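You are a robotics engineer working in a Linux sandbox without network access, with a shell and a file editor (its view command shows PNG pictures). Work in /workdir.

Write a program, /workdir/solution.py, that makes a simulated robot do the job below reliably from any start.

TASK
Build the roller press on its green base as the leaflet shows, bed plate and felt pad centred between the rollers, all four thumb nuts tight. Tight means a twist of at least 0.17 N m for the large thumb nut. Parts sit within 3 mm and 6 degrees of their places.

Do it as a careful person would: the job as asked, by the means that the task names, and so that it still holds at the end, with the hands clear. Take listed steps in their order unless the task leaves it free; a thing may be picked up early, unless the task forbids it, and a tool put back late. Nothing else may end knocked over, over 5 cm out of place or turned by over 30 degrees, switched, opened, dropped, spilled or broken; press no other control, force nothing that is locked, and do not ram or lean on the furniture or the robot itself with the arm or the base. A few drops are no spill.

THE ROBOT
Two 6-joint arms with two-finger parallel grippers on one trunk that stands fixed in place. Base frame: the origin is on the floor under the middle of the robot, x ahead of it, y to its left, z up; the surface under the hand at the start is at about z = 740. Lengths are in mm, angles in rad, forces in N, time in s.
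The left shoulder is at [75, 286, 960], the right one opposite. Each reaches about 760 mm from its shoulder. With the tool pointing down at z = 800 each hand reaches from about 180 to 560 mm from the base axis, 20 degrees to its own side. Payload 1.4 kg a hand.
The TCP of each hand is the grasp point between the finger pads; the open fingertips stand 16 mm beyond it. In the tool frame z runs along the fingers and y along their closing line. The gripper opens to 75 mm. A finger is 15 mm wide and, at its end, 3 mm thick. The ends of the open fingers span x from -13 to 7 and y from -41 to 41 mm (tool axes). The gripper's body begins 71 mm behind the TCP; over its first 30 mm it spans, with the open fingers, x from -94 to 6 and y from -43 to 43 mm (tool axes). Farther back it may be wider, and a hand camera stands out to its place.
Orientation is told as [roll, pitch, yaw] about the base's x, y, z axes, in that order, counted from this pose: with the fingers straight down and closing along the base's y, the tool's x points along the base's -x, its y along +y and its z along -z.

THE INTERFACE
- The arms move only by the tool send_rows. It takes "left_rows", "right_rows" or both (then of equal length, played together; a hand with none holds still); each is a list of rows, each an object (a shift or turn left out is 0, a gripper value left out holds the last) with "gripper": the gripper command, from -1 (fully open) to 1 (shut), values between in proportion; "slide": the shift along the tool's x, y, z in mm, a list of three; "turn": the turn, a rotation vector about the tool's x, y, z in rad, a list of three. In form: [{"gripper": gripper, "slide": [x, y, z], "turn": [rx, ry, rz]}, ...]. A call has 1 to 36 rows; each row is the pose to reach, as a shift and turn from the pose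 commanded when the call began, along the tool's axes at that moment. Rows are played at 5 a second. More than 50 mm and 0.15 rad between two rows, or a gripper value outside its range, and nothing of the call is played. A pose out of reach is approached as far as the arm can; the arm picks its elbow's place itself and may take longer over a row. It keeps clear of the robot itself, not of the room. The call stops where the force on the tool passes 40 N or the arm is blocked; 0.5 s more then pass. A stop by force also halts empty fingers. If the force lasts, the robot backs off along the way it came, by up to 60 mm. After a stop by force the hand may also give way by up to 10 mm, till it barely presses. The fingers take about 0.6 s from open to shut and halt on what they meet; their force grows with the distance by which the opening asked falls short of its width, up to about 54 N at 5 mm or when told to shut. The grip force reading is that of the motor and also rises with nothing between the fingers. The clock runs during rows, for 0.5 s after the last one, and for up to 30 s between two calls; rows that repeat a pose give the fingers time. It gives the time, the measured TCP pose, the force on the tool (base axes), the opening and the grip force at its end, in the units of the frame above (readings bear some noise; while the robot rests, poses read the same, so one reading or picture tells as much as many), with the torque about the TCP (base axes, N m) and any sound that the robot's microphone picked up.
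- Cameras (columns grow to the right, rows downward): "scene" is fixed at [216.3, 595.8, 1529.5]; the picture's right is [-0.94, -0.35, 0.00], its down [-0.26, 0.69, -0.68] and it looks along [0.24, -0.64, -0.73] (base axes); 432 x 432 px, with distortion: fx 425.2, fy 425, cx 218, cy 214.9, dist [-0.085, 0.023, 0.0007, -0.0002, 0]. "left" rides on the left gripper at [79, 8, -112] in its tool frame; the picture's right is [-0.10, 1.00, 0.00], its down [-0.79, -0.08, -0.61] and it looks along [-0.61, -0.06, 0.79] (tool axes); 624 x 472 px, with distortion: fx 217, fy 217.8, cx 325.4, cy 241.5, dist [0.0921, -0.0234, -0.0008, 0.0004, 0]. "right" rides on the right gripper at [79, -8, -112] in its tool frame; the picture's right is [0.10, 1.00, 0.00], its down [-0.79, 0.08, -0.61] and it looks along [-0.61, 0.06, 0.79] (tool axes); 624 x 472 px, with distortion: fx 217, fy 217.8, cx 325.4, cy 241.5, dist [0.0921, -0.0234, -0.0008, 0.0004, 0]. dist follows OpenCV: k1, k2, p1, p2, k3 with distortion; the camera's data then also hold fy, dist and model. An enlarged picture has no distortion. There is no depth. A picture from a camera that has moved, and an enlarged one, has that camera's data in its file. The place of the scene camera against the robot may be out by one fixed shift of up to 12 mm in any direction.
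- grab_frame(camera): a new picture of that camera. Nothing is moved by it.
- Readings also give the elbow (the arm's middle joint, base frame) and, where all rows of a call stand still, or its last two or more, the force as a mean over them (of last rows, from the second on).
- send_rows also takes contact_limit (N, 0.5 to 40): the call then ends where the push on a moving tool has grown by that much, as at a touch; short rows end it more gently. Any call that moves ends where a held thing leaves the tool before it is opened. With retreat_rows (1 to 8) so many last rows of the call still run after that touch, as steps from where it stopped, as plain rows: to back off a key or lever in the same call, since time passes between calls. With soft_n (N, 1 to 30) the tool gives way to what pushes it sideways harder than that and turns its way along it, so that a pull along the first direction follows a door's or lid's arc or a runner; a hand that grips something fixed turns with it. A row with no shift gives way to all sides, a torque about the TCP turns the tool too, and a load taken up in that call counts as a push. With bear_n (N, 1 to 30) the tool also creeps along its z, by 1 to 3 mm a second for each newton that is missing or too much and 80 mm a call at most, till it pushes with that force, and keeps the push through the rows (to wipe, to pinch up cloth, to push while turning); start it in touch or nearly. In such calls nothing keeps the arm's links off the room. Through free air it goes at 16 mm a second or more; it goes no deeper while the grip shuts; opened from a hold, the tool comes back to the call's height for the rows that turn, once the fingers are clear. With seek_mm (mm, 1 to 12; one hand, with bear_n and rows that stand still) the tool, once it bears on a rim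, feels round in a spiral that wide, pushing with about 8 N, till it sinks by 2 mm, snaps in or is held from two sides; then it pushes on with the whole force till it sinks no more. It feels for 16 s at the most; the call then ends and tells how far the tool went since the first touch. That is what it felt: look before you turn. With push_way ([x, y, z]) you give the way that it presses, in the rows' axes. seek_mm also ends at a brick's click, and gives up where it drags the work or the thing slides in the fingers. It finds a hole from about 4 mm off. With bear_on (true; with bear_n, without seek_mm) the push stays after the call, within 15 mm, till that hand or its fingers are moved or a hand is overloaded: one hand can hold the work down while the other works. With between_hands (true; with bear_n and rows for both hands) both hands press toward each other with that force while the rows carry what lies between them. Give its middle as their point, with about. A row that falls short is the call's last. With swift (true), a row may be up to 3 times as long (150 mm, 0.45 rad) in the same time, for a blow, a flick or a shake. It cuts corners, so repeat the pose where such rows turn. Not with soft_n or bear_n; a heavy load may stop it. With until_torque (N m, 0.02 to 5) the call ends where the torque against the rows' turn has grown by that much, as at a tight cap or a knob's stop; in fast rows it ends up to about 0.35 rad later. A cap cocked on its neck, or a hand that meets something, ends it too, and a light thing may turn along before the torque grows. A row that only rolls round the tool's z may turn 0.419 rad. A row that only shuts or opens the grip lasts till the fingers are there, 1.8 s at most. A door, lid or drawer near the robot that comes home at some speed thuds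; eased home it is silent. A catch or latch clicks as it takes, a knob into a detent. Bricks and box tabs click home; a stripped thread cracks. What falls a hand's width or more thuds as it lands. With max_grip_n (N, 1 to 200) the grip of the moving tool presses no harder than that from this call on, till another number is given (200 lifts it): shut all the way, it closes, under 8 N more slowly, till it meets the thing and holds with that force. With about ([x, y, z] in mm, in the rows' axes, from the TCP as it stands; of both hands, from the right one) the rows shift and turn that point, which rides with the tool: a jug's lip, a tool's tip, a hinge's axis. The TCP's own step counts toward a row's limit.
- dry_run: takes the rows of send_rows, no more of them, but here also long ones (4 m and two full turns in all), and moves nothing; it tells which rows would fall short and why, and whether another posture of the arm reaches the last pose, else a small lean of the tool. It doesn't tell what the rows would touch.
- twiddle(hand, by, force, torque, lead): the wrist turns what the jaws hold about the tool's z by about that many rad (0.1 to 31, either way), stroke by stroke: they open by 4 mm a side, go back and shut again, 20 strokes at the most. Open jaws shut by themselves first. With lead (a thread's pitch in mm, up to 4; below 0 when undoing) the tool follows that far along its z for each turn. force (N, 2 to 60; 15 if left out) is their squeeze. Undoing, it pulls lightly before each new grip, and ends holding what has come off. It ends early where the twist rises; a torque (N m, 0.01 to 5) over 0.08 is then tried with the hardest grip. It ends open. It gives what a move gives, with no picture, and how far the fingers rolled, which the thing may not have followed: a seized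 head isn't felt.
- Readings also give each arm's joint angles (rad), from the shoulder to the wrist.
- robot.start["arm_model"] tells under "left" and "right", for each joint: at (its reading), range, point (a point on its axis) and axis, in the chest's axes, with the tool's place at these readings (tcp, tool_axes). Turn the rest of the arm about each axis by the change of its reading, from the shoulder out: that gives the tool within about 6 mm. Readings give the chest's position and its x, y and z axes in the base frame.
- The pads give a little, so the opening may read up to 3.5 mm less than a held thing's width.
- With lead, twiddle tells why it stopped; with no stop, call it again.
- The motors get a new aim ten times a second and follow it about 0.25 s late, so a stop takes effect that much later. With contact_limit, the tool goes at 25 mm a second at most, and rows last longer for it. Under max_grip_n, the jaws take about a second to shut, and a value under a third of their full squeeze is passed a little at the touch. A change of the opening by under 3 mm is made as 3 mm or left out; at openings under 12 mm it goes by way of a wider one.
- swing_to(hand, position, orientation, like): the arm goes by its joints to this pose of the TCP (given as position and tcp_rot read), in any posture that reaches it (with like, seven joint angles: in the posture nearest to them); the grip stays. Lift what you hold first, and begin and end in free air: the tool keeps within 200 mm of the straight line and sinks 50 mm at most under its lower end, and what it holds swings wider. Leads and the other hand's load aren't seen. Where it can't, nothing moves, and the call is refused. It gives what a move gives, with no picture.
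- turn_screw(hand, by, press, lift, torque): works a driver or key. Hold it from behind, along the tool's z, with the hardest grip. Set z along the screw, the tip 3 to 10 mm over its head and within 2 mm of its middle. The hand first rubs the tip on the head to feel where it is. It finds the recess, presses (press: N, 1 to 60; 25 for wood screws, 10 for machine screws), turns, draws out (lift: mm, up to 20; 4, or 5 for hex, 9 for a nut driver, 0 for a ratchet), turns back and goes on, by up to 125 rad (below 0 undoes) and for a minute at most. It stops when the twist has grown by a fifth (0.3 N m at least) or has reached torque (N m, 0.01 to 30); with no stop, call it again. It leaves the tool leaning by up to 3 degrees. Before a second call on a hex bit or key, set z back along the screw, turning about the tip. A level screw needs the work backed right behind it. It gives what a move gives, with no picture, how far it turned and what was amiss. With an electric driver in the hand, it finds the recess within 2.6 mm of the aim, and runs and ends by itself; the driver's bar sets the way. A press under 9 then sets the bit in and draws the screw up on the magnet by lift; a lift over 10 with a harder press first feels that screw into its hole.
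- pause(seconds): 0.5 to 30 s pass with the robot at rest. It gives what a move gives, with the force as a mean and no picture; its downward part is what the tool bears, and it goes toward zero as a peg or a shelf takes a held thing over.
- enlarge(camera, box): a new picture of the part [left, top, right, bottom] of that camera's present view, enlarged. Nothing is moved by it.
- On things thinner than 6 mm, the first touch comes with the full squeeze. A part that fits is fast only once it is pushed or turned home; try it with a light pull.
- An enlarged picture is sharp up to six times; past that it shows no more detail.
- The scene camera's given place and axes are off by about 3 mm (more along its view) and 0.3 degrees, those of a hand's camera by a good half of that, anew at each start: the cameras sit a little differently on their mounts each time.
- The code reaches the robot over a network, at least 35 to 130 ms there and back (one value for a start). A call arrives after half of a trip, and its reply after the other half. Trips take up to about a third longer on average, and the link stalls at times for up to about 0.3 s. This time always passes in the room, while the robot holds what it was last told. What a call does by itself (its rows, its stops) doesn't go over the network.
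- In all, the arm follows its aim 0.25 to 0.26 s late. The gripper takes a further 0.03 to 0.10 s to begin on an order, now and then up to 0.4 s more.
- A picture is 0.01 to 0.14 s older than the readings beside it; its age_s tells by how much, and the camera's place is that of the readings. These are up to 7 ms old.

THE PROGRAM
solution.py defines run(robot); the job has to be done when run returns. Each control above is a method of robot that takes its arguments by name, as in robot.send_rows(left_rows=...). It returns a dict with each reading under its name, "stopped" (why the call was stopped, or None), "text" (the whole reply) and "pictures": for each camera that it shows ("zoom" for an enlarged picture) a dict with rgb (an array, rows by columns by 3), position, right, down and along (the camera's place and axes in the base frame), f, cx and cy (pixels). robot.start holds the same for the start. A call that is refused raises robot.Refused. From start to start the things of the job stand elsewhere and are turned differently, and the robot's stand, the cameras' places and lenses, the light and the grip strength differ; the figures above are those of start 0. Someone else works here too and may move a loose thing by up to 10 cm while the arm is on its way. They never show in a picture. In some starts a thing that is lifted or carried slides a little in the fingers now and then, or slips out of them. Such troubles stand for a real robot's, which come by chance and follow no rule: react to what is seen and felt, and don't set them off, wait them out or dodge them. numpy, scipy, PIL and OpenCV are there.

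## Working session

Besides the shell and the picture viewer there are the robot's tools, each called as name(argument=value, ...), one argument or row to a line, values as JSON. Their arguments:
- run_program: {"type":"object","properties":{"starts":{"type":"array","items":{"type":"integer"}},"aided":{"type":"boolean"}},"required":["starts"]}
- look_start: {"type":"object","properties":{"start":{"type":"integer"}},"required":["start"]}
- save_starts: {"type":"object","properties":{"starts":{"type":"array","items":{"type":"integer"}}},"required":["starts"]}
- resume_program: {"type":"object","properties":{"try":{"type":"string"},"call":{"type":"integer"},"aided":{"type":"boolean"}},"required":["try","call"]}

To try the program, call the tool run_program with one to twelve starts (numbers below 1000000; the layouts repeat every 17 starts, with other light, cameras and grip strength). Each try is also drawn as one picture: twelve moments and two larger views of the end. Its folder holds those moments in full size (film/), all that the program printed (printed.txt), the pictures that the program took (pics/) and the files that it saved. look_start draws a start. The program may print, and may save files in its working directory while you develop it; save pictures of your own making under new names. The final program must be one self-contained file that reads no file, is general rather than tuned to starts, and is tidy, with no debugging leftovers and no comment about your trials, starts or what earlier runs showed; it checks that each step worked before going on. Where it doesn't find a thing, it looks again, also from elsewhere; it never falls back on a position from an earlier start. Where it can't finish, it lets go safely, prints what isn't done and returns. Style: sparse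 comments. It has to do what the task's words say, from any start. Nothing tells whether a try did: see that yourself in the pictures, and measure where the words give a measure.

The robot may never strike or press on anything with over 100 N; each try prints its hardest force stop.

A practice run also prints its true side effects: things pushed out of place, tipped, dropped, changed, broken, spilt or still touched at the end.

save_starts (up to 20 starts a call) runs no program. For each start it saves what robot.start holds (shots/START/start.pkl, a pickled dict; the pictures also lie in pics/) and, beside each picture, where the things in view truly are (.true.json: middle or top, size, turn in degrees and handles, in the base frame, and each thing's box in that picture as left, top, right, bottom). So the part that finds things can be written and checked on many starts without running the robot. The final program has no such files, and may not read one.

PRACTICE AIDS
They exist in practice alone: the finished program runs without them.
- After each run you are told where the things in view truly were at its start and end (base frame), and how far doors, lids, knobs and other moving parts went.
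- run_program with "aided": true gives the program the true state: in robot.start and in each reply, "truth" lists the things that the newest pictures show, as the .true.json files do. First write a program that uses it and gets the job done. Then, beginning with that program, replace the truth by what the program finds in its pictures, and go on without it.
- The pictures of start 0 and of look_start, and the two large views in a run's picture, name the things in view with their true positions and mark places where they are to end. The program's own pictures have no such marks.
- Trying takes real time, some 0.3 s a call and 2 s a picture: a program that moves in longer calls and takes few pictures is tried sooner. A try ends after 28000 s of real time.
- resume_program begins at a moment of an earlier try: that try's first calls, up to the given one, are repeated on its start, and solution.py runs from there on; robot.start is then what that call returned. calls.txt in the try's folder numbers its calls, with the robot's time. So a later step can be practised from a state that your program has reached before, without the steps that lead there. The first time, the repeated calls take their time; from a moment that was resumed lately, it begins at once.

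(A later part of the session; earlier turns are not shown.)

```bash
cd /workdir && cat src/a_geometry.py src/b_kinematics.py src/c_vision.py
```

```text
"""Builds the roller press. Lengths are in mm, angles in rad, poses are 4 x 4 matrices."""
import itertools
from contextlib import suppress

import cv2
import numpy as np
from scipy.spatial import ConvexHull
from scipy.spatial.transform import Rotation

inv, norm, PI = np.linalg.inv, np.linalg.norm, np.pi
X, Y, Z = 0, 1, 2
AXES = np.eye(3)
RNG = np.random.default_rng(0)


def show(*a): pass


def check(*a): pass


def describe(moves):
    f = lambda s, i: '%.0f°/%.2f' % (np.degrees(np.arccos(-s.tools[i][2, 2])), arm.solve(s.tools[i])[2])
    o = []
    for arm, s0, i0, s1, i1 in moves:
        o.append('%s w%.0f/%.0f%s %s>%s%s' % (arm.name[0], s0.widths[i0], s0.openings[i0], ' skew%.2f' % s0.skews[i0] if s0.skews[i0] else '', f(s0, i0), f(s1, i1), ' d%d' % s1.drop if s1.drop is not None else ' @%s' % s1.pose[:3, 3].round()))
    return '; '.join(o)


def note(*words):
    with open('log.txt', 'a') as f:
        print(*[w.round(3 if np.abs(w).max() < 0.3 else 1) if isinstance(w, np.ndarray) else round(float(w), 2) if isinstance(w, float) else w for w in words], file=f)


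class Trouble(Exception):
    """A step did not come off."""


# ---------------------------------------------------------------- geometry

def turn(axis, angle):
    angle = np.asarray(angle, float)
    T = np.zeros(angle.shape + (4, 4))
    i, j = (axis + 1) % 3, (axis + 2) % 3
    T[..., axis, axis] = T[..., 3, 3] = 1
    T[..., i, i] = T[..., j, j] = np.cos(angle)
    T[..., j, i] = np.sin(angle)
    T[..., i, j] = -T[..., j, i]
    return T


def shift(x=0., y=0., z=0.):
    p = np.stack(np.broadcast_arrays(x, y, z), -1)
    T = np.zeros(p.shape[:-1] + (4, 4)) + np.eye(4)
    T[..., :3, 3] = p
    return T


def raised(T, height):
    return shift(0, 0, height) @ T


def lifted(T, height):
    """Tool poses raised within the plane of the finger pads."""
    y = T[..., :3, Y]
    return shift(*np.moveaxis(np.multiply.outer(height, unit(AXES[Z] - y * y[..., 2:])), -1, 0)) @ T


def spun(T, angle, point=None):
    """A pose turned about the upright through a point, or through its own origin."""
    p = np.moveaxis(T[..., :3, 3] if point is None else np.asarray(point), -1, 0)
    return shift(*p) @ turn(Z, angle) @ shift(*-p) @ T


def frame(R, p=(0, 0, 0)):
    T = shift(*p)
    T[:3, :3] = R
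    return T


def to_pose(v):
    """Pose from a shift and a rotation vector."""
    v = np.asarray(v, float)
    T = shift(v[..., 0], v[..., 1], v[..., 2])
    T[..., :3, :3] = Rotation.from_rotvec(v[..., 3:].reshape(-1, 3).copy()).as_matrix().reshape(v.shape[:-1] + (3, 3))
    return T


def to_vector(T):
    w = Rotation.from_matrix(T[..., :3, :3].reshape(-1, 3, 3)).as_rotvec()
    return np.concatenate([T[..., :3, 3], w.reshape(T.shape[:-2] + (3,))], -1)


def carry(T, P):
    P = np.asarray(P, float)
    return P @ np.swapaxes(T[..., :3, :3], -1, -2) + (T[..., None, :3, 3] if P.ndim > 1 else T[..., :3, 3])


def unit(v):
    return v / np.maximum(norm(v, axis=-1, keepdims=True), 1e-9)


def heading(T, axis=X):
    return np.arctan2(T[..., 1, axis], T[..., 0, axis])


def between(A, B, t):
    return A @ to_pose(np.multiply.outer(t, to_vector(inv(A) @ B)))


class Shape:
    """A union of boxes, rods and convex hulls, with the edges that a camera may see."""

    def __init__(self):
        self.boxes, self.rods, self.hulls = [], [], []
        self.lines, self.rings, self.flanks = [], [], []

    def box(self, lo, hi):
        lo, hi = np.array(lo, float), np.array(hi, float)
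        self.boxes.append((lo, hi))
        for k in range(3):
            i, j = (k + 1) % 3, (k + 2) % 3
            for a, b in itertools.product((lo[i], hi[i]), (lo[j], hi[j])):
                p, q = lo.copy(), hi.copy()
                p[i] = q[i] = a
                p[j] = q[j] = b
                self.lines.append((p, q))
        return self

    def slab(self, lo, hi, r):
        """A box whose upper and upright edges are rounded."""
        lo, hi = np.array(lo, float), np.array(hi, float)
        for k in range(3):
            inset = r * (1 - AXES[k])
            self.boxes.append((lo + inset, hi - inset))
            i, j = (k + 1) % 3, (k + 2) % 3
            for a, b in itertools.product((lo[i] + r, hi[i] - r), (lo[j] + r, hi[j] - r)):
                c = a * AXES[i] + b * AXES[j]
                if k == Z or c[Z] > lo[Z] + 1.01 * r:
                    self.flanks.append((k, c + (lo[k] + r) * AXES[k], c + (hi[k] - r) * AXES[k], r))
        return self

    def ring(self, axis, centre, r):
        self.rings.append((axis, np.array(centre, float), r))
        return self

    def rod(self, axis, centre, a, b, r, ends=(True, True)):
        p, q = np.array(centre, float), np.array(centre, float)
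        p[axis], q[axis] = a, b
        self.rods.append((axis, p, q, r))
        self.flanks.append((axis, p, q, r))
        for seen, c in zip(ends, (p, q)):
            if seen:
                self.ring(axis, c, r)
        return self

    def hull(self, points):
        self.hulls.append(np.unique(ConvexHull(points).equations.round(5), axis=0))
        return self

    def outline(self, eye, step):
        """Points on the edges and on the flanks' outlines, and the edges' directions there."""
        segments, P, D = list(self.lines), [], []
        for k, p, q, r in self.flanks:
            e = (eye - p) * (1 - AXES[k])
            c = r / max(norm(e), 1e-6)
            if c < 0.95:
                e = unit(e)
                w = np.sqrt(1 - c * c) * np.array([-e[(k + 2) % 3], e[(k + 1) % 3]]) @ AXES[[(k + 1) % 3, (k + 2) % 3]]
                segments += [(p + r * (c * e + s * w), q + r * (c * e + s * w)) for s in (1, -1)]
        for p, q in segments:
            n = max(1, round(norm(q - p) / step))
            P.append(p + np.outer((np.arange(n) + .5) / n, q - p))
            D.append(np.tile(unit(q - p), (n, 1)))
        for k, c, r in self.rings:
            t = np.linspace(0, 2 * PI, max(10, int(2 * PI * r / step)), endpoint=False)
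            plane = AXES[[(k + 1) % 3, (k + 2) % 3]]
            P.append(c + r * np.c_[np.cos(t), np.sin(t)] @ plane)
            D.append(np.c_[-np.sin(t), np.cos(t)] @ plane)
        return np.concatenate(P), np.concatenate(D)

    def hides(self, eye, P, grow=-0.25):
        d = P - eye
        d = np.where(np.abs(d) < 1e-9, 1e-9, d)
        spans = []
        for lo, hi in self.boxes:
            a, b = (lo - grow - eye) / d, (hi + grow - eye) / d
            spans.append((np.minimum(a, b).max(1), np.maximum(a, b).min(1)))
        for k, p, q, r in self.rods:
            e, f = (eye - p) * (1 - AXES[k]), d * (1 - AXES[k])
            A, B = (f * f).sum(1), f @ e
            root = np.sqrt(np.maximum(B * B - A * (e @ e - (r + grow) ** 2), 0))
            a, b = (p[k] - grow - eye[k]) / d[:, k], (q[k] + grow - eye[k]) / d[:, k]
            spans.append((np.maximum((-B - root) / A, np.minimum(a, b)), np.minimum((root - B) / A, np.maximum(a, b))))
        for planes in self.hulls:
            slope = d @ planes[:, :3].T + 1e-12
            t = (grow - planes[:, :3] @ eye - planes[:, 3]) / slope
            spans.append((np.where(slope < 0, t, -9).max(1), np.where(slope > 0, t, 9).min(1)))
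        return np.any([(a < b) & (a < 1) & (b > 0) for a, b in spans], 0)

    def cloud(self, step=3.5):
        """Balls (x, y, z, radius) that stand for the shape in a test for collisions."""
        runs = [(p, q, 0) for p, q in self.lines] + [(p + r * AXES[k], q - r * AXES[k], r) for k, p, q, r in self.flanks
                                                     if q[k] - p[k] > 2 * r]
        balls = [np.linspace(np.r_[p, r], np.r_[q, r], int(norm(q - p) / step) + 2) for p, q, r in runs]
        for k, c, r in self.rings:
            t = np.linspace(0, 2 * PI, int(2 * PI * r / step) + 1, endpoint=False)
            balls.append(np.c_[c + r * np.c_[np.cos(t), np.sin(t)] @ AXES[[(k + 1) % 3, (k + 2) % 3]], 0 * t])
        return np.concatenate(balls)

    def distance(self, P):
        gaps = [np.abs(P - (lo + hi) / 2) - (hi - lo) / 2 for lo, hi in self.boxes]
        for k, p, q, r in self.rods:
            e = P - (p + q) / 2
            gaps.append(np.stack([np.hypot(e[..., (k + 1) % 3], e[..., (k + 2) % 3]) - r,
                                  np.abs(e[..., k]) - (q[k] - p[k]) / 2], -1))
        return np.min([norm(np.maximum(g, 0), axis=-1) + np.minimum(g.max(-1), 0) for g in gaps], 0)


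# ---------------------------------------------------------------- kinematics
# Joints: azimuth, shoulder, elbow, wrist pitch, wrist yaw, roll. Both arms are alike in these terms.

JOINT_AXES = (Z, Y, Y, Y, X, Z)
LINKS = shift(*np.array([[20, 0, 0], [0, 0, 264], [-60, 0, 245], [0, 0, 74], [0, 0, 0], [44, 0, 166.35]]).T)
LOW = np.array([-2.3, -1.53, 0.36, -1.53, -1.53, -2.05])
HIGH = np.array([2.3, 2.05, 3.05, 1.53, 1.53, 2.05])
DOWN = np.diag([-1., 1, -1, 1])


def chain(q):
    """The frames of the six joints and of the tool, from the foot of the arm."""
    T, frames = np.eye(4), []
    for i, axis in enumerate(JOINT_AXES):
        T = T @ turn(axis, q[..., i])
        frames.append(T)
        T = T @ LINKS[i]
    return frames + [T]


def joints(T):
    """The joint angles for a tool pose; a pose out of reach gives an elbow below its range."""
    wrist = T[..., :3, 3] - T[..., :3, :3] @ LINKS[5, :3, 3]
    azimuth = np.arctan2(wrist[..., Y], wrist[..., X])
    M = turn(Z, -azimuth) @ T
    pitch = np.arctan2(M[..., 0, 2], M[..., 2, 2]) % (2 * PI)
    r = np.hypot(wrist[..., X], wrist[..., Y]) - LINKS[0, X, 3] - LINKS[3, Z, 3] * np.sin(pitch)
    z = wrist[..., Z] - LINKS[3, Z, 3] * np.cos(pitch)
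    upper, fore, bend = LINKS[1, Z, 3], norm(LINKS[2, :3, 3]), np.arctan2(-LINKS[2, X, 3], LINKS[2, Z, 3])
    e = np.arccos(np.clip((r * r + z * z - upper ** 2 - fore ** 2) / (2 * upper * fore), -1, 1))
    shoulder = np.arctan2(r, z) - np.arctan2(fore * np.sin(e), upper + fore * np.cos(e))
    return np.stack([azimuth, shoulder, e + bend, pitch - shoulder - e - bend,
                     -np.arcsin(np.clip(M[..., 1, 2], -1, 1)), np.arctan2(M[..., 1, 0], M[..., 1, 1])], -1)


def jacobian(frames, point=None):
    """Motion of a point of the tool and turn of the tool (rows) for each joint (columns)."""
    point = frames[6][..., :3, 3] if point is None else point
    axes = [F[..., :3, k] for F, k in zip(frames, JOINT_AXES)]
    return np.stack([np.concatenate([np.cross(a, point - F[..., :3, 3]), a], -1) for a, F in zip(axes, frames)], -1)


def own_weight(q):
    """The torques (N m) that the arm's weight puts on its joints."""
    F = chain(q)
    at = [f[..., :3, 3] for f in F]
    masses = ((2, (at[1] + at[2]) / 2, 1.2), (3, (at[2] + at[3]) / 2, 1.0), (4, at[4], 0.45), (5, at[5], 0.4),
              (6, carry(F[6], [-35, 0, -90]), 0.7))
    return sum(-9.81e-3 * kg * jacobian(F, c)[..., Z, :] * (np.arange(6) < n) for n, c, kg in masses)


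def slack(q):
    return np.minimum(q - LOW, HIGH - q).min(-1)


# ---------------------------------------------------------------- pictures

class View:
    """An undistorted picture with the place of its camera and the things that block its sight."""

    def __init__(self, picture, pose, blockers=(), wood=None):
        self.rgb, self.pose, self.blockers, self.wood = picture['rgb'], pose, list(blockers), wood
        self.f, self.centre = picture['f'], np.array([picture['cx'], picture['cy']])
        self.size = np.array(self.rgb.shape[1::-1])
        self.tone = np.sqrt(self.rgb.astype(np.float32) + 4)
        smooth = cv2.GaussianBlur(self.tone, (0, 0), 0.9)
        self.gx, self.gy = cv2.Scharr(smooth, -1, 1, 0) / 32, cv2.Scharr(smooth, -1, 0, 1) / 32
        self.noise = float(np.median(norm(self.gx[::3, ::3], axis=2))) + 0.01
        self.maps = {}

    @property
    def eye(self):
        return self.pose[:3, 3]

    def coarser(self, scale):
        if scale > 0.85:
            return self
        cx, cy = (self.centre + 0.5) * scale - 0.5
        rgb = cv2.resize(self.rgb, None, fx=scale, fy=scale, interpolation=cv2.INTER_AREA)
        return View(dict(rgb=rgb, f=self.f * scale, cx=cx, cy=cy), self.pose, self.blockers, self.wood)

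    def pixels(self, P):
        return self.centre + self.f * P[..., :2] / np.maximum(P[..., 2:], 1)

    def project(self, P):
        return self.pixels(carry(inv(self.pose), P))

    def inside(self, uv, margin=3):
        return ((uv > margin) & (uv < self.size - 1 - margin)).all(-1)

    def tints(self, rgb):
        """Redness, yellowness and brightness as against the board's wood."""
        r, g, b = np.moveaxis(np.log((rgb + 4) / (self.wood + 4)), -1, 0)
        return np.stack([r - g, g - b, g], -1)

    def colours(self, P, others=()):
        """The picture's colours at a grid of points; not a number where these are out of sight."""
        flat = P.reshape(-1, 3)
        uv = self.project(flat).astype(np.float32)
        seen = self.inside(uv, 1) & (self.rgb.max(2) > 0)[tuple(np.clip(uv.round().astype(int), 0, self.size - 1).T[::-1])]
        seen[seen] = self.free(flat[seen], others)
        rgb = cv2.remap(self.rgb.astype(np.float32), uv.reshape(P.shape[:2] + (2,)), None, cv2.INTER_LINEAR)
        return np.where(seen.reshape(P.shape[:2] + (1,)), rgb, np.nan)

    def free(self, P, others=()):
        seen = np.ones(len(P), bool)
        for shape, T, grow in self.blockers + list(others):
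            back = inv(T)
            seen &= ~shape.hides(carry(back, self.eye), carry(back, P), grow)
        return seen

    def edges(self, shape, T, others=(), spacing=5):
        """The visible edge points of a shape: own coordinates, pixels, normals in the picture, weights."""
        eye = carry(inv(T), self.eye)
        P, D = shape.outline(eye, max(1., spacing * norm(eye) / self.f))
        M = inv(self.pose) @ T
        C, D = carry(M, P), D @ M[:3, :3].T
        uv = self.pixels(C)
        t = D[:, :2] - (uv - self.centre) / self.f * D[:, 2:]
        weight = norm(t, axis=1)
        keep = np.flatnonzero((C[:, 2] > 15) & (weight > 0.15) & self.inside(uv))
        keep = keep[~shape.hides(eye, P[keep]) & self.free(carry(T, P[keep]), others)]
        t = unit(t[keep])
        return P[keep], uv[keep], np.c_[-t[:, 1], t[:, 0]], np.minimum(1, weight[keep])

    def match(self, uv, normal, spread):
        """How far along each normal the likeliest edge lies, and how clear it is."""
        reach = int(2 * spread + 1.5)
        steps = np.arange(-reach - 1, reach + 2)
        along = np.c_[normal[:, 1], -normal[:, 0]]
        gx = gy = 0
        for side in (-1.5, 0, 1.5):
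            at = ((uv + side * along)[:, None] + steps[:, None] * normal[:, None]).astype(np.float32)
            gx = gx + cv2.remap(self.gx, at, None, cv2.INTER_LINEAR) / 3
            gy = gy + cv2.remap(self.gy, at, None, cv2.INTER_LINEAR) / 3
        across, askew = (norm(gx * n[:, 0, None, None] + gy * n[:, 1, None, None], axis=2) for n in (normal, along))
        a, b, c = across[:, :-2], across[:, 1:-1], across[:, 2:]
        clear = np.maximum(b - 1.5 * askew[:, 1:-1] - self.noise, 0) * ((b >= a) & (b > c))
        clear /= clear + 4 * self.noise
        offset = steps[1:-1] + np.clip(0.5 * (a - c) / np.minimum(a - 2 * b + c, -1e-9), -1, 1)
        best = np.arange(len(uv)), (clear * np.sqrt(b) * np.exp(-0.5 * (steps[1:-1] / spread) ** 2)).argmax(1)
        return offset[best], clear[best]

    def edge_maps(self, blur):
        """Edge strength for twelve directions."""
        if blur not in self.maps:
            smooth = cv2.GaussianBlur(self.tone, (0, 0), max(0.9, 0.4 * blur))
            gx, gy = cv2.Scharr(smooth, -1, 1, 0) / 32, cv2.Scharr(smooth, -1, 0, 1) / 32
            xx, yy, xy = (cv2.transform(a * b, np.ones((1, 3))) for a, b in ((gx, gx), (gy, gy), (gx, gy)))
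            floor, maps = float(np.median(np.sqrt(xx + yy)[::3, ::3])) + 0.01, []
            for k in range(12):
                c, s = float(np.cos(k * PI / 12)), float(np.sin(k * PI / 12))
                across = np.maximum(xx * (c * c) + yy * (s * s) + xy * (2 * c * s), 0)
                e = np.maximum(np.sqrt(across) - 2 * np.sqrt(np.maximum(xx + yy - across, 0)) - floor, 0)
                maps.append(cv2.GaussianBlur(e / (e + 4 * floor), (0, 0), blur / 2))
            self.maps[blur] = np.array(maps)
        return self.maps[blur]

    def cells(self, u, v):
        return tuple(np.clip(np.round(c).astype(int), 0, size - 1) for c, size in zip((v, u), self.size[::-1]))

    def edginess(self, u, v, normal, blur):
        """Edge strength at some pixels; the first axis counts the edge points, which have these normals."""
        way = np.round(np.arctan2(normal[:, 1], normal[:, 0]) * 12 / PI).astype(int) % 12
        return self.edge_maps(blur)[(way.reshape((-1,) + (1,) * (u.ndim - 1)),) + self.cells(u, v)]

    def slide(self, uv, normal, reach, blur, tinted=None):
        """The shift in the picture that lays these edge points best on edges, and its score.
        tinted: points within the outline, and a map of where the colour suits them."""
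        steps = np.arange(-(reach // blur), reach // blur + 1) * blur

        def shifted(points):
            return points[:, 0, None, None] + steps, points[:, 1, None, None] + steps[:, None]

        score = self.edginess(*shifted(uv), normal, blur).mean(0)
        if tinted:
            score = score * (0.3 + tinted[1][self.cells(*shifted(tinted[0]))].mean(0))
        i, j = np.unravel_index(score.argmax(), score.shape)
        return score[i, j], steps[[j, i]]


class Fit:
    """The pose of a shape, fitted to the edges in some views.
    doubt: how far it may stray, in its own axes or in those of the pose about."""

    def __init__(self, views, shape, T, doubt=None, others=(), spreads=(8, 5, 3, 2, 1.5, 1.2), guess=None, about=None):
        first, self.score, self.count, self.info = T if guess is None else guess, 0., 0, np.eye(6) * 1e-4
        hold = np.diag(np.full(6, 1e-4) if doubt is None else 1 / np.square(doubt))
        if about is not None:
            A = to_vector(inv(about) @ first @ to_pose(1e-4 * np.eye(6)) @ inv(first) @ about) / 1e-4
            hold = A @ hold @ A.T
        for spread in spreads:
            seen = []
            for view in views:
                P, uv, n, w = view.edges(shape, T, others)
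                if len(P) > 3:
                    offset, clear = view.match(uv, n, spread)
                    seen.append((view, P, n, (n * uv).sum(1) + offset, clear, w))
            for k in range(3 if seen else 0):
                self.info, pull, hits, total = np.zeros((6, 6)), np.zeros(6), 0, 0
                for view, P, n, goal, clear, w in seen:
                    M = inv(view.pose) @ T
                    C = carry(M, P)
                    miss = goal - (n * view.pixels(C)).sum(1)
                    a = np.c_[n, -(n * C[:, :2]).sum(1) / C[:, 2]] * view.f / C[:, 2:] @ M[:3, :3]
                    J = np.c_[a, np.cross(P, a)]
                    trust = w * clear / (1 + (miss / (0.6 * spread * 0.8 ** k)) ** 2) ** 2
                    self.info += J.T @ (J * trust[:, None])
                    pull += J.T @ (trust * miss)
                    hits, total = hits + w @ (np.minimum(1, 2 * clear) * (np.abs(miss) < 1.2)), total + w.sum()
                self.score, self.count = hits / total, total
                T = T @ to_pose(np.linalg.solve(self.info + hold, pull + hold @ to_vector(inv(T) @ first)))
        self.pose = T


def sweep(view, shape, T, reach, roll, others=(), keep=3):
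    """Poses that fit best when the camera's aim is off by up to reach (px) and roll."""
    P, uv, n, _ = view.edges(shape, T, others, 9)
    if len(P) < 12:
        return []
    middle, found = carry(T, P.mean(0)), []
    sight, distance = unit(middle - view.eye), norm(middle - view.eye)
    span = norm(uv - uv.mean(0), axis=1).max()
    blur = int(np.clip(reach / 14, 2, 7))
    step = 1.5 * blur / span
    for angle in np.arange(-int(roll / step), int(roll / step) + 1) * step:
        for scale in (1 - step, 1, 1 + step) if roll > 0.05 else (1,):
            about = shift(*(view.eye + sight * distance * scale)) @ to_pose(np.r_[0, 0, 0, angle * sight])
            U = about @ shift(*-middle) @ T
            moved = view.project(carry(U, P))
            score, d = view.slide(moved, n, int(reach), blur)
            a, b = (unit(view.pose[:3, :3] @ np.r_[moved.mean(0) + e - view.centre, view.f]) for e in (0, d))
            found.append((score, shift(*view.eye) @ to_pose(np.r_[0, 0, 0, np.cross(a, b)]) @ shift(*-view.eye) @ U))
    return [U for _, U in sorted(found, key=lambda f: -f[0])[:keep]]


def search(view, shape, poses, reach, others=(), keep=3, core=None, suits=None):
    """The best of these poses, each shifted level by up to reach (mm) to where it fits the picture."""
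    found = []
    for T in poses:
        P, uv, n, _ = view.edges(shape, T, others, 7)
        if len(P) >= 8:
            middle = carry(T, P.mean(0))
            pixels = reach * view.f / norm(middle - view.eye)
            tinted = None if core is None else (view.project(carry(T, core)), suits)
            score, d = view.slide(uv, n, int(pixels), int(np.clip(pixels / 10, 2, 5)), tinted)
            ray = view.pose[:3, :3] @ np.r_[view.project(middle) + d - view.centre, view.f]
            found.append((score, shift(*(view.eye + ray * (middle - view.eye)[Z] / ray[Z] - middle)) @ T))
    return [U for _, U in sorted(found, key=lambda f: -f[0])[:keep]]


def scatter(view, shape, T, spread, others=(), keep=5):
    """Poses near a given one that fit the picture best, all unlike each other. spread: how far to look, in its own axes."""
    P, _, n, w = view.edges(shape, T, others, 9)
    if len(P) < 8:
        return []
    U = T @ to_pose(RNG.uniform(-1, 1, (2500, 6)) * spread)
    for blur, count in ((5, 25), (2, keep)):
        uv = view.project(carry(U, P))
        score, best = w @ view.edginess(*uv.T, n, blur), []
        for _ in range(count):
            best.append(U[score.argmax()])
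            score[np.abs(((uv - uv[score.argmax()]) * n).sum(-1)).mean(1) < 0.5 * blur + 0.5] = 0
        U = (np.array(best)[:, None] @ to_pose(RNG.normal(0, 0.1, (count, 100, 6)) * spread)).reshape(-1, 4, 4)
    return best
```

```bash
cd /workdir && cat src/d_models.py src/g_finding.py
```

```text
# ---------------------------------------------------------------- the press and the hand

TABLE, BOARD = 740., 749.
PLATE_TOP, STUD_TOP = 14., 118.4
STUDS = [(x, y) for y in (42, -42) for x in (26, -26)]


def base_shape():
    shape = Shape().slab([-105, -58, 0], [105, 58, PLATE_TOP], 2.8)
    for x in (72, -72):
        shape.box([x - 4.8, -34.6, PLATE_TOP], [x + 4.8, 34.6, 54.25])
        for y in (29.3, -34.6):
            shape.box([x - 4.8, y, 54.25], [x + 4.8, y + 5.3, 60.15])
    for x, y in STUDS:
        shape.rod(Z, [x, y, 0], PLATE_TOP, STUD_TOP - 1, 3.85, (True, False)).ring(Z, [x, y, STUD_TOP], 2.9)
    return shape


def block(length, width, height):
    half = np.array([length, width, height]) / 2
    return Shape().box(-half, half)


def bar_shape(height, notch, hole):
    top, floor = height / 2, height / 2 - notch
    half = [(36, -top), (36, top)] + [(7, top), (5.5, top - 1.5), (5.5, floor + 2.5), (3, floor)] * (notch > 0)
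    side, shape = half + [(-x, z) for x, z in half[::-1]], Shape()
    for (x, z), (u, w) in zip(side, side[1:] + side[:1]):
        shape.lines += [(np.array(p, float), np.array(q, float)) for p, q in
                        (((x, 7, z), (u, 7, w)), ((x, -7, z), (u, -7, w)), ((x, -7, z), (x, 7, z)))]
    shape.boxes = [(np.array([a, -7., -top]), np.array([b, 7., c])) for a, b, c in
                   ((-36, 36, floor), (-36, -7, top), (7, 36, top), (-36, -5.5, top - 1.5), (5.5, 36, top - 1.5))
                   [:5 if notch else 1]]
    for x, z in itertools.product((26, -26), (top, -top)):
        shape.ring(Z, [x, 0, z], hole)
    return shape


def sleeve_shape(radius, height, hole):
    top = height / 2
    return Shape().rod(Z, [0, 0, 0], -top, top, radius).ring(Z, [0, 0, top], hole).ring(Z, [0, 0, -top], hole)


def roller_shape(*steps):
    shape = Shape().rod(X, [0, 0, 0], -32.8, 32.8, 15)
    for a, b, r in steps:
        shape.rod(X, [0, 0, 0], a, b, r, (r > 15, True)).rod(X, [0, 0, 0], -b, -a, r, (True, r > 15))
    return shape


# Cuts through a finger: z, x from and to, inner and outer face beyond half the opening.
FINGER = np.array([(15.5, -7, 6.3, 0, 2.8), (-12, -31, 6.6, 1.8, 7.5), (-38, -55, 7, 3.4, 18), (-55, -94, 7, 4.5, 24.5),
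                   (-66, -94, 7, 4.5, 24.5)])
BODY = (Shape().box([-94, -43, -92], [7, 43, -65]).rod(Z, [-44, 0, 0], -275, -92, 34)
        .box([-20, -15, -130], [80, 15, -118]).box([70, -22, -138], [101, 22, -105]))
BODY_CORNERS = np.array([c for lo, hi in BODY.boxes for c in itertools.product(*zip(lo, hi))])


def hand_shape(width):
    shape = Shape().box([-94, -43, -92], [6, 43, -65]).rod(Z, [-44, 0, 0], -170, -92, 29)
    for side in (1, -1):
        for pair in zip(FINGER, FINGER[1:]):
            shape.hull([(x, side * (width / 2 + y), z) for z, a, b, c, d in pair for x in (a, b) for y in (c, d)])
    return shape


FINGER_POINTS = np.array([(x, side * y, z) for z, a, b, c, d in np.vstack([np.linspace(*FINGER[:2], 5), FINGER[2:4]])
                          for x in (a, b) for y in (c + 1e-3, d) for side in (1, -1)])


PAD = np.array([(x, 0, z) for z in range(14, -2, -2) for x in np.arange(5, 0.87 * z - 20, -2)])
PADS = np.array([-2., 0, 10])


def hand_points(width):
    return np.vstack([FINGER_POINTS + np.sign(FINGER_POINTS) * [0, width / 2, 0], BODY_CORNERS])


def hand_gap(P, width):
    """The distance from points in the tool's frame to the hand."""
    x, y, z = P[..., X], np.abs(P[..., Y]) - width / 2, P[..., Z]
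    back, front, inner, outer = (np.interp(-z, -FINGER[:, 0], c) for c in FINGER[:, 1:].T)
    g = np.stack([np.maximum(0.74 * (back - x), x - front), np.maximum(inner - y, 0.95 * (y - outer)),
                  np.maximum(z - FINGER[0, 0], FINGER[-1, 0] - z)], -1)
    return np.minimum(norm(np.maximum(g, 0), axis=-1) + np.minimum(g.max(-1), 0), BODY.distance(P))


HAND_CORNERS = np.array([(x, y, z) for y in (-45, 45) for x, z in ((0, 16), (-94, -60), (100, -100), (-80, -170))])


# The least and most redness, yellowness and brightness of the materials.
GREEN, WOOD = [(-2, -1, -4), (-.33, 0, 0)], [(-.07, -.11, -2), (.1, .11, 1)]
DARK, STEEL = [(-.26, -.5, -5), (-.06, -.2, -.45)], [(-.22, -.4, -3), (-.05, -.17, 1)]
GOLD, CRIMSON, CREAM = [(-.2, .15, -4), (.4, 3, 1)], [(.22, -.4, -4), (2, .3, 1)], [(-.16, -.24, -3), (0, -.04, 1)]


def likeness(tints, colour):
    return np.clip(np.minimum(tints - colour[0], colour[1] - tints) / [.05, .06, .2] + 0.5, 0, 1).min(-1)


class Kind:
    """A sort of part. rests: how it may lie; faces: where the fingers may take it."""

    def __init__(self, name, colour, shape, mass=0., twins=(np.eye(4),), rests=(np.eye(4),), faces=(), squeeze=200):
        self.name, self.colour, self.shape, self.mass, self.squeeze = name, np.array(colour), shape, mass, squeeze
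        self.cloud, self.twins, self.detail = shape.cloud(), np.array(twins), 2.2
        self.radius = (norm(self.cloud[:, :3], axis=1) + self.cloud[:, 3]).max()
        lo, hi = (self.cloud[:, :3] - self.cloud[:, 3:]).min(0), (self.cloud[:, :3] + self.cloud[:, 3:]).max(0)
        self.corners, self.half = np.array(list(itertools.product(*zip(lo, hi)))), (hi - lo) / 2
        P = np.random.default_rng(0).uniform(lo, hi, (2000, 3))
        self.core = P[shape.distance(P) < -1.2][:40]
        self.rests = [shift(0, 0, np.abs(R[Z, :3]) @ self.half) @ R for R in rests]
        self.faces = [(closing, np.array(half, float), *rest) for closing, half, *rest in faces]
        if faces:
            self.grasps, self.widths, self.risks = (np.concatenate(c) for c in zip(*(self.pinches(*f) for f in self.faces if len(f[3]))))

    def insecurity(self, G, half):
        """How poorly the pads hold a face, for a row of tool poses, and the number of their points on it."""
        P = carry(G, PAD)
        on = (np.abs(P) <= half).all(-1)
        count = np.maximum(on.sum(1), 1e-3)
        middle = (P * on[..., None]).sum(1) / count[:, None]
        spread = (norm(P - middle[:, None], axis=2) * on).sum(1) / count + 1e-3
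        return 12 / count + (0.1 + 0.5 * self.mass) * norm(middle, axis=1) / spread, count

    def pinches(self, closing, half, spots, depths, risk):
        """Tool poses round a face, with their widths and risks. closing turns the tool's y onto the face's normal."""
        G, width = [], 2 * np.abs(closing[:3, Y]) @ half
        for R, spot, depth in itertools.product(closing @ turn(Y, np.radians(np.arange(0, 360, 10))), spots, depths):
            way = np.where(np.abs(R[:3, Z]) < 1e-6, 1e-9, R[:3, Z])
            entry = ((half + np.sign(way) * spot) / np.abs(way)).min()
            G.append(shift(*(spot + way * (depth - entry - FINGER[0, 0]))) @ R)
        risks, count = self.insecurity(np.array(G), half)
        C = carry(inv(G), self.cloud[:, :3])
        good = (count >= min(10, 3 * half.min())) & (BODY.distance(C).min(1) > 8) & ((hand_gap(C, width + 2) - self.cloud[:, 3]).min(1) > 0)
        return np.array(G)[good], np.full(good.sum(), width), risk + risks[good]


def along(axis, *places):
    return np.outer(places, AXES[axis])


def bar(name, colour, height, notch, hole, mass):
    half = (36, 7, height / 2)
    twins = [R @ S for R in HALF_TURN for S in (np.eye(4), turn(X, PI))[:1 if notch else 2]]
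    faces = [(np.eye(4), half, along(X, -28, -18, -9, 0, 9, 18, 28), (7, 10, 14), 0),
             (turn(Z, PI / 2), half, along(Z, 0), (7, 10, 14), 3)]
    faces += [(turn(X, s * PI / 2), half, along(X, -22, 22), (8, 12), 0) for s in (1, -1)[:2 if notch else 1]]
    rests = [np.eye(4), turn(X, PI / 2), turn(Y, PI / 2)] + [turn(X, PI)] * (notch > 0)
    return Kind(name, colour, bar_shape(height, notch, hole), mass, twins, rests, faces)


def round_twins(axis, count):
    return [R @ S for R in turn(axis, np.arange(count) * 2 * PI / count) for S in (np.eye(4), turn(Y, PI))]


def sleeve(name, colour, radius, height, hole, mass):
    faces = [(np.eye(4), (3, radius, height / 2), along(Z, 0, height / 2 - 6), (8, 12), 0),
             (turn(X, PI / 2), (0.8 * radius, 0.8 * radius, height / 2), along(Z, 0), (), 0)]
    return Kind(name, colour, sleeve_shape(radius, height, hole), mass, round_twins(Z, 24), [np.eye(4), turn(Y, PI / 2)], faces)


def roller(name, mass, *steps):
    faces = [(np.eye(4), (33, 15, 2.5), along(X, *range(-28, 29, 7)), (8, 11), 0)]
    return Kind(name, STEEL, roller_shape(*steps), mass, round_twins(X, 36), faces=faces)


def sheet(name, colour, size, mass, squeeze, bevel=0.):
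    spots = along(X, *np.arange(-56, 57, 7))
    return Kind(name, colour, block(*np.subtract(size, bevel)), mass, HALF_TURN, squeeze=squeeze,
                faces=[(np.eye(4), np.array(size) / 2, spots, size[Z] + np.array([-4, -0.7, 1, 4]), 0)])


HALF_TURN = [np.eye(4), turn(Z, PI)]
BASE = Kind('green press base', GREEN, base_shape(), 2.3, HALF_TURN)
BLACK = bar('black saddle', DARK, 32, 11, 4.35, 0.06)
BRASS = bar('brass saddle', GOLD, 20, 12.5, 4.35, 0.1)
RED = bar('red bar', CRIMSON, 10, 0, 4.6, 0.03)
SPACER = sleeve('white spacer', CREAM, 7.5, 24, 4.35, 0.01)
NUT = sleeve('large thumb nut', GOLD, 11.6, 14, 4.25, 0.04)
NUT.shape = Shape().rod(Z, [0, 0, 0], -4, 7, 11.6).ring(Z, [0, 0, 7], 4.25)
NUT.detail, NUT.twins = 1.6, NUT.twins[::2]
DRIVE = roller('drive roller', 0.4, (33, 52, 5), (52, 64, 21.6))
PLAIN = roller('plain steel roller', 0.35, (33, 49, 5))
PLATE = sheet('press bed plate', STEEL, (190, 56, 8), 0.3, 200, (.5, .5, .3))
FELT = sheet('hard felt pad', CREAM, (120, 54, 4), 0.01, 8)
KINDS = [BASE, BLACK, BRASS, RED, SPACER, NUT, DRIVE, PLAIN, PLATE, FELT]
BARS, SHEETS = [BLACK, BRASS, RED], [PLATE, FELT]
PROPPED = {kind: Kind('stand', WOOD, block(*size)) for kind, size in
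           ((DRIVE, (46, 46, 18)), (PLAIN, (46, 46, 18)), (PLATE, (170, 56, 8)), (FELT, (110, 54, 8)))}
THREAD = 7.

# The leaflet's steps: each part and its place on the base.
STEPS = ([(BLACK, shift(0, y, 30)) for y in (42, -42)] + [(DRIVE, shift(0, 0, 40) @ turn(Z, PI / 2))]
         + [(PLATE, shift(0, 0, 59)), (FELT, shift(0, 0, 65))] + [(SPACER, shift(x, y, 58)) for x, y in STUDS]
         + [(BRASS, shift(0, y, 80)) for y in (42, -42)] + [(PLAIN, shift(0, 0, 82.5) @ turn(Z, PI / 2))]
         + [(RED, shift(0, y, 95)) for y in (42, -42)] + [(NUT, shift(x, y, 107)) for x, y in STUDS])


class Thing:
    def __init__(self, kind, pose, flat=True):
        self.kind, self.pose, self.flat = kind, pose, flat

    def gap(self, kind, T, skip=1):
        """How far a part stays from this thing, for a row of its poses."""
        P = carry(inv(self.pose) @ T, kind.cloud[::skip, :3])
        return (self.kind.shape.distance(P) - kind.cloud[::skip, 3]).min(-1)


class Covered:
    """The shape of the base with the parts on it, which hide some of its edges."""

    def __init__(self, base, parts):
        self.outline, self.parts = BASE.shape.outline, [(t.kind.shape, inv(t.pose) @ base.pose) for t in parts]

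    def hides(self, eye, P):
        return np.any([BASE.shape.hides(eye, P)] + [shape.hides(carry(T, eye), carry(T, P), 0.5) for shape, T in self.parts], 0)


class Bench:
    """What stands on the table. board: its outline as middle, heading and half sizes."""

    def __init__(self, things, board, half):
        self.things, self.board, self.half, self.clutter = things, board, half, 0

    def parts(self):
        """All things but the stands."""
        return [t for t in self.things if t.kind in KINDS]

    def add(self, part):
        """Lists a part that was found; it stands in for the stand that it lies on."""
        self.things = [t for t in self.things if t.kind is not PROPPED.get(part.kind) or norm((t.pose - part.pose)[:2, 3]) > 20]
        self.things.append(part)

    def inward(self, P):
        return (self.half - np.abs(carry(inv(self.board), P)[..., :2])).min(-1)

    def ground(self, P):
        return np.where(self.inward(P) > -2, BOARD, TABLE) + self.clutter

    def sunk(self, kind, T):
        """How deep a part would lie in the ground."""
        P = carry(T, kind.cloud[:, :3])
        return (np.where(self.inward(P) > 3, BOARD, TABLE) + kind.cloud[:, 3] - P[..., Z]).max(-1)

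    def headroom(self, T, width):
        """How far the hand stays above the ground; the fingertips may come nearer than the rest."""
        points = hand_points(width)
        H = carry(T, points)
        return (H[..., Z] - self.ground(H) + np.clip(0.2 * points[:, Z] + 3, 0, 6)).min(-1)

    def clearance(self, T, width, skip=()):
        return np.minimum(self.headroom(T, width), clearance(T, width, [t for t in self.things if t not in skip]))


def clearance(T, width, things, enough=30.):
    """How far the hand stays from the things, for a row of tool poses."""
    H, back, gap = carry(T, hand_points(width)), inv(T), np.full(len(T), float(enough))
    if things:
        apart = hand_gap(carry(back, [t.pose[:3, 3] for t in things]), width) - [t.kind.radius for t in things]
    for k, thing in enumerate(things):
        near, cloud = np.flatnonzero(apart[:, k] < gap), thing.kind.cloud
        if len(near):
            P = carry(back[near] @ thing.pose, cloud[:, :3])
            i, j = np.nonzero(np.maximum(P[..., Z] - 16, np.abs(P[..., Y]) - 62) - cloud[:, 3] < enough)
            np.minimum.at(gap, near[i], hand_gap(P[i, j], width) - cloud[j, 3])
            P = carry(inv(thing.pose), H[near])
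            i, j = np.nonzero(((P > thing.kind.corners[0] - enough) & (P < thing.kind.corners[-1] + enough)).all(-1))
            np.minimum.at(gap, near[i], thing.kind.shape.distance(P[i, j]))
    return gap


# ---------------------------------------------------------------- finding things

LIKELY, SURE = 0.4, 0.6


def grid(z, step):
    """Points all over the part of the table that the arms can reach."""
    x, y = np.meshgrid(np.arange(170, 760, step), np.arange(-560, 700, step), indexing='ij')
    return np.stack([x, y, np.full(x.shape, z)], -1).astype(float)


def box_corners(middle, half):
    return np.asarray(middle) + np.array(list(itertools.product((1, -1), repeat=3))) * half


def spot_base(look, shape):
    """Finds the base by its green; look gives a view that holds some points."""
    P = grid(BOARD + 20, 5)
    rgb = look(None).colours(P) + 8
    green = np.log(rgb[..., 1] / rgb[..., 0])
    green = np.nan_to_num(np.clip(green - np.nanpercentile(green, 75) - 0.15, 0, 0.3))
    peak = P.reshape(-1, 3)[cv2.GaussianBlur(green, (0, 0), 9).argmax()]
    near = norm(P - peak, axis=2) < 150
    middle = np.average(P[near], 0, green[near] ** 3 + 1e-9)
    view = look(box_corners(middle + [0, 0, 30], [150, 150, 60]))
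    poses = shift(middle[X], middle[Y], BOARD) @ turn(Z, np.arange(30) * PI / 30)
    fits = [Fit([view], shape, T, [30, 30, 15, .05, .05, .2]) for T in search(view, shape, poses, 100, keep=10)]
    fit = max(fits, key=lambda f: f.score, default=None)
    if fit and fit.score > 0.5:
        show(view, BASE, fit, (), 'spot')
        return shift(*fit.pose[:2, 3], BOARD) @ turn(Z, heading(fit.pose))


def wood_colour(views, base):
    ring = carry(base, [(x, y, 0) for x in range(-130, 131, 6) for y in range(-82, 83, 6) if abs(x) > 115 or abs(y) > 68])
    return np.nanmedian(np.hstack([v.colours(ring[None], [(BASE.shape, base, 2)]) for v in views])[0], 0)


def wood_votes(view, base):
    """For each point of the table: how much this view says that the board is there, and how much it says at all."""
    P = grid(BOARD, 3)
    wooden = likeness(view.tints(view.colours(P, [(BASE.shape, base, 3)])), np.array(WOOD))
    weight = np.isfinite(wooden) * ((view.eye[Z] - BOARD) * 300 / ((P - view.eye) ** 2).sum(-1)) ** 3
    return np.array([np.nan_to_num(wooden) * weight, weight])


def board_outline(votes):
    lead = cv2.resize(votes[0] / (votes[1] + 1e-9), None, fx=3, fy=3)
    mask = cv2.morphologyEx((cv2.GaussianBlur(lead, (0, 0), 3) > 0.45).astype(np.uint8), cv2.MORPH_OPEN, np.ones((25, 25)))
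    largest = max(cv2.findContours(mask, cv2.RETR_EXTERNAL, cv2.CHAIN_APPROX_SIMPLE)[0], key=cv2.contourArea)
    a, b, c, _ = cv2.boxPoints(cv2.minAreaRect(largest))[:, ::-1] + grid(0, 3)[0, 0, :2] - 1
    return shift(*(a + c) / 2, BOARD) @ turn(Z, np.arctan2(*(b - a)[::-1])), np.array([norm(b - a), norm(c - b)]) / 2


def blobs(view, bench):
    """Patches that are neither board nor table nor a known thing, as their points and tints."""
    P = grid(BOARD + 3, 3)
    tints = view.tints(view.colours(P, [(t.kind.shape, t.pose, 5) for t in bench.parts()]))
    inward, seen = bench.inward(P), np.isfinite(tints[..., 2])
    on, off = (norm(tints[..., :2] - back, axis=2) / width for back, width in (((0, 0), 0.12), ((-.19, -.26), 0.075)))
    light = np.clip(np.nan_to_num(tints[..., 2], nan=-0.2) * 50 + 200, 0, 255).astype(np.uint8)
    contrast = np.abs(light - cv2.medianBlur(light, 21).astype(float)) / 14
    odd = np.where(inward > 0, np.maximum(on, contrast * (inward > 8)), np.maximum(off, contrast * (inward < -8))) > 1
    odd &= seen & (inward > -70) & (norm(P[..., :2] - view.eye[:2], axis=2) < 0.8 * (view.eye[Z] - BOARD))
    odd &= bench.inward(P + [36, 0, 0]) > np.where(P[..., X] < bench.board[X, 3] - bench.half.min(), 0, -NEVER)
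    count, labels = cv2.connectedComponents((cv2.GaussianBlur(odd.astype(np.float32), (0, 0), 1.5) > 0.55).astype(np.uint8))
    found = sorted((labels == k for k in range(1, count)), key=lambda m: -m.sum())
    return [(P[m], tints[m]) for m in found if m.sum() >= 6]


def lying_ways(kind, spot, bench):
    """Poses in which a part may lie at a spot: flat, or leaning on the board's edge."""
    inward, flat, leaning = bench.inward(spot), [], []
    uphill = unit(np.array([bench.inward(spot + e) - bench.inward(spot - e) for e in AXES]))
    for rest in kind.rests:
        alike = np.sum((rest @ kind.twins)[:, Z, :3] @ rest[Z, :3] > 0.999)
        radius = norm(carry(rest, kind.corners)[:, :2], axis=1).max()
        count = int(2 * PI / alike * radius / 5.5) + 1
        turned = turn(Z, np.arange(count) * 2 * PI / alike / count) @ rest
        levels = [BOARD + 6 * (kind in PROPPED)] * int(inward > -25) + [TABLE] * int(inward < 25)
        flat += [shift(*spot[:2], z) @ T for z in levels for T in turned]
        for lean in (0.15, 0.3, 0.45) if abs(inward) < radius + 15 and rest[Z, 3] < 20 else ():
            for T in to_pose(np.r_[0, 0, 0, lean * np.cross(uphill, AXES[Z])]) @ turned:
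                P = carry(T, kind.corners)
                if 7 < np.ptp(P @ uphill) * np.sin(lean) < 26:
                    leaning.append(shift(*spot[:2], TABLE - P[:, Z].min()) @ T)
    return flat, leaning


def support(view, shape, T, others):
    """How well edges on all sides bear out a pose, from 0 to 1, and the edges found less those missed."""
    _, uv, n, w = view.edges(shape, T, others)
    if len(uv) < 12:
        return np.zeros(2)
    offset, clear = view.match(uv, n, 1.2)
    hit = np.minimum(1, 2 * clear) * (np.abs(offset) < 1.2)
    r = np.linalg.svd(uv - uv.mean(0), full_matrices=False)[0] * np.sqrt(len(uv))
    J = np.c_[n, n[:, :1] * r, n[:, 1:] * r]
    found, possible = (J.T @ (J * k[:, None]) / w.sum() + 0.01 * np.eye(6) for k in (w * hit, w))
    weakest = np.linalg.eigvals(np.linalg.solve(possible, found)).real.min()
    return np.array([0.7 * w @ hit / w.sum() + 0.3 * weakest, w @ (hit - 0.4)])


def judge(view, kind, T, others):
    """The support of a pose, lessened where the colour is wrong."""
    tints = view.tints(view.colours(carry(T, kind.core)[None], others)[0])
    seen = np.isfinite(tints[:, 0])
    if seen.mean() < 0.6:
        return np.zeros(2)
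    return support(view, kind.shape, T, others) * min(1, likeness(tints[seen], kind.colour).mean() / 0.35)


def best_fit(view, shape, starts, doubt, others):
    """The best supported of the fits from several poses; the first of these is the one expected."""
    fits = [Fit([view], shape, T, doubt, others, (5, 3, 2, 1.5, 1.2), starts[0]) for T in starts]
    return max(fits, key=lambda f: support(view, shape, f.pose, others)[0]) if len(fits) > 1 else fits[0]


def settle(view, thing, others, reach=0.):
    """Fits a thing that lies flat, or one that leans, from a rough pose."""
    kind, T, up = thing.kind, thing.pose, np.abs(thing.pose[Z, :3])
    height = 8 if kind in PROPPED and T[Z, 3] > BOARD + kind.half[Z] + 1 else 1 if thing.flat else 6
    doubt = np.r_[20 - (20 - height) * up, 0.015 + 0.2 * np.maximum(up, 0.7 * (not thing.flat))]
    starts = [T]
    if reach:
        starts += search(view, kind.shape, spun(T, np.linspace(-6, 6, 9) / max(kind.radius, 30)), reach, others, 2)
        spread = np.r_[np.minimum(doubt[:3] / 2, 1.4 * reach), 5 * doubt[3:] * reach / max(kind.radius, 30)]
        starts += scatter(view, kind.shape, T, spread, others, 4)
    return best_fit(view, kind.shape, starts, doubt, others)


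def held_fit(view, held, tool, skew):
    """Fits a part in the fingers; that it has slid or turned there is believed only on good evidence."""
    kind, T, pivot, across = held.kind, tool @ held.pose, tool @ shift(*PADS), np.abs(held.pose[Y, :3])
    doubt = np.array([0.3 + 5 * abs(skew), 0.5, 0.3, 0.012, 0.02, 0.012 + 0.2 * abs(skew)])
    slid = pivot @ turn(Y, np.linspace(-0.3, 0.3, 13)) @ inv(pivot) @ T
    starts = [T] + search(view, kind.shape, [*slid, *spun(T, np.linspace(0, -skew, 5), pads(tool))], 7, keep=3)
    starts += scatter(view, kind.shape, T, np.r_[(1 - across) * min(kind.radius / 5, 14), 0.08 * across], keep=2)
    fits = [Fit([view], kind.shape, U, doubt * [6, 2, 6, 1, 4, 1], guess=T, about=pivot) for U in starts]
    fit = Fit([view], kind.shape, T, doubt, about=pivot)
    gains = [f.score - fit.score - min(2.5 * norm(to_vector(inv(fit.pose) @ f.pose)[3:] * across), 0.25) for f in fits]
    return fits[np.argmax(gains)] if max(gains) > 0.07 else fit


def grounded(view, bench, thing):
    """The pose of a leaning or sunken thing, slid along the line of sight till it stands on the ground."""
    P = carry(thing.pose, thing.kind.cloud[:, :3]) - thing.kind.cloud[:, 3:] * AXES[Z]
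    foot, sight = P[P[:, Z].argmin()], view.eye - thing.pose[:3, 3]
    aloft = foot[Z] - (BOARD if bench.inward(foot) > 8 else TABLE)
    slide = aloft < 1.5 if thing.kind in PROPPED else not thing.flat and aloft < 5
    return shift(*-aloft * slide * sight / sight[Z]) @ thing.pose


def recognise(view, kind, spot, reach, bench, others):
    """The best fit of a part near a spot: its rating, the weight of its edges and the thing."""
    view = view.coarser(kind.detail * norm(spot - view.eye) / view.f)
    suits, found = likeness(view.tints(cv2.blur(view.rgb.astype(np.float32), (3, 3))), kind.colour), []
    for flat, poses in zip((True, False), lying_ways(kind, spot, bench)):
        fits = [settle(view, Thing(kind, T, flat), others) for T in search(view, kind.shape, poses, reach, others, 6, kind.core, suits)]
        for fit in sorted(fits, key=lambda f: -f.score)[:2]:
            T = settle(view, Thing(kind, fit.pose, flat), others, 4).pose
            sides = [(*judge(view, kind, U, others), U) for U in [T, T @ turn(X, PI)][:1 + (kind in (BLACK, BRASS))]]
            rating, weight, T = max(sides, key=lambda s: s[1] + 2 * s[2][Z, Z])
            aloft, ends = -bench.sunk(kind, T), carry(T, 0.9 * kind.corners)
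            propped = flat and kind in PROPPED
            unlikely = not flat or abs(T[Z, X]) > 0.9 and kind is not SPACER or abs(T[Z, Z]) < 0.5 and kind is NUT
            rating -= 0.05 * (unlikely + max(-3 - aloft, aloft - 3 - 10 * propped, 0))
            if not (view.inside(view.project(ends)) & view.free(ends)).all():
                rating = min(rating, LIKELY + 0.01)
            found.append((rating, weight / kind.detail, Thing(kind, grounded(view, bench, Thing(kind, T, flat)), flat)))
    return max(found, key=lambda f: f[0], default=(0., 0., None))


def scan(wide, look, bench, wanted, hints, blind=None):
    """Adds to the bench the wanted parts that a view shows, and to the hints those that are in doubt.
    look gives a close view of some points; blind is a place to try even if nothing stands out there."""
    tried, earlier = [], list(hints)
    while wanted:
        kinds = [k for k in KINDS if k in wanted]
        spots = [(P.mean(0), 2 * norm(P - P.mean(0), axis=1).max() + 8, tints) for P, tints in blobs(wide, bench)]
        spots = [(p, size, [k for k in kinds if k.half.max() < size < 4 * k.half.max() + 100
                            and likeness(tints, k.colour).sum() * 9 > 0.1 * np.sort(2 * k.half)[::2].prod()])
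                 for p, size, tints in spots] + [(blind, 300, kinds)] * (blind is not None)
        for spot, size, kinds in spots:
            if kinds and all(norm(spot - p) > 8 for p in tried):
                tried.append(spot)
                spot = spot + (wide.eye - spot) * 12 / (wide.eye - spot)[Z]
                reaches = [np.clip(size / 2 - k.half.max(), 8, 45) + 14 for k in kinds]
                view = look(box_corners(spot, [max(k.radius + r for k, r in zip(kinds, reaches))] * 2 + [10]))
                found = [recognise(view, k, spot, r, bench, blockers(view, bench.parts())) for k, r in zip(kinds, reaches)]
                rating, _, thing = max(found, key=lambda f: (f[0] > LIKELY) * f[1] + f[0])
                note('    blob', spot[:2].round(), round(size), [k.name[:7] for k in kinds], '%.2f' % rating, thing and thing.kind.name)
                if rating > LIKELY + 0.02:
                    rating += 0.1 * sum(t.kind is thing.kind and norm((t.pose - thing.pose)[:3, 3]) < 5 for _, t in earlier)
                if rating >= SURE:
                    thing.rating = rating
                    bench.add(thing)
                    wanted.remove(thing.kind)
                    break
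                if rating > LIKELY:
                    hints.append((rating, thing))
        else:
            break


def blockers(view, things):
    return [(t.kind.shape, t.pose, 0.5) for t in things
            if view.inside(view.project(t.pose[:3, 3]), -1.5 * t.kind.radius * view.f / norm(t.pose[:3, 3] - view.eye))]
```

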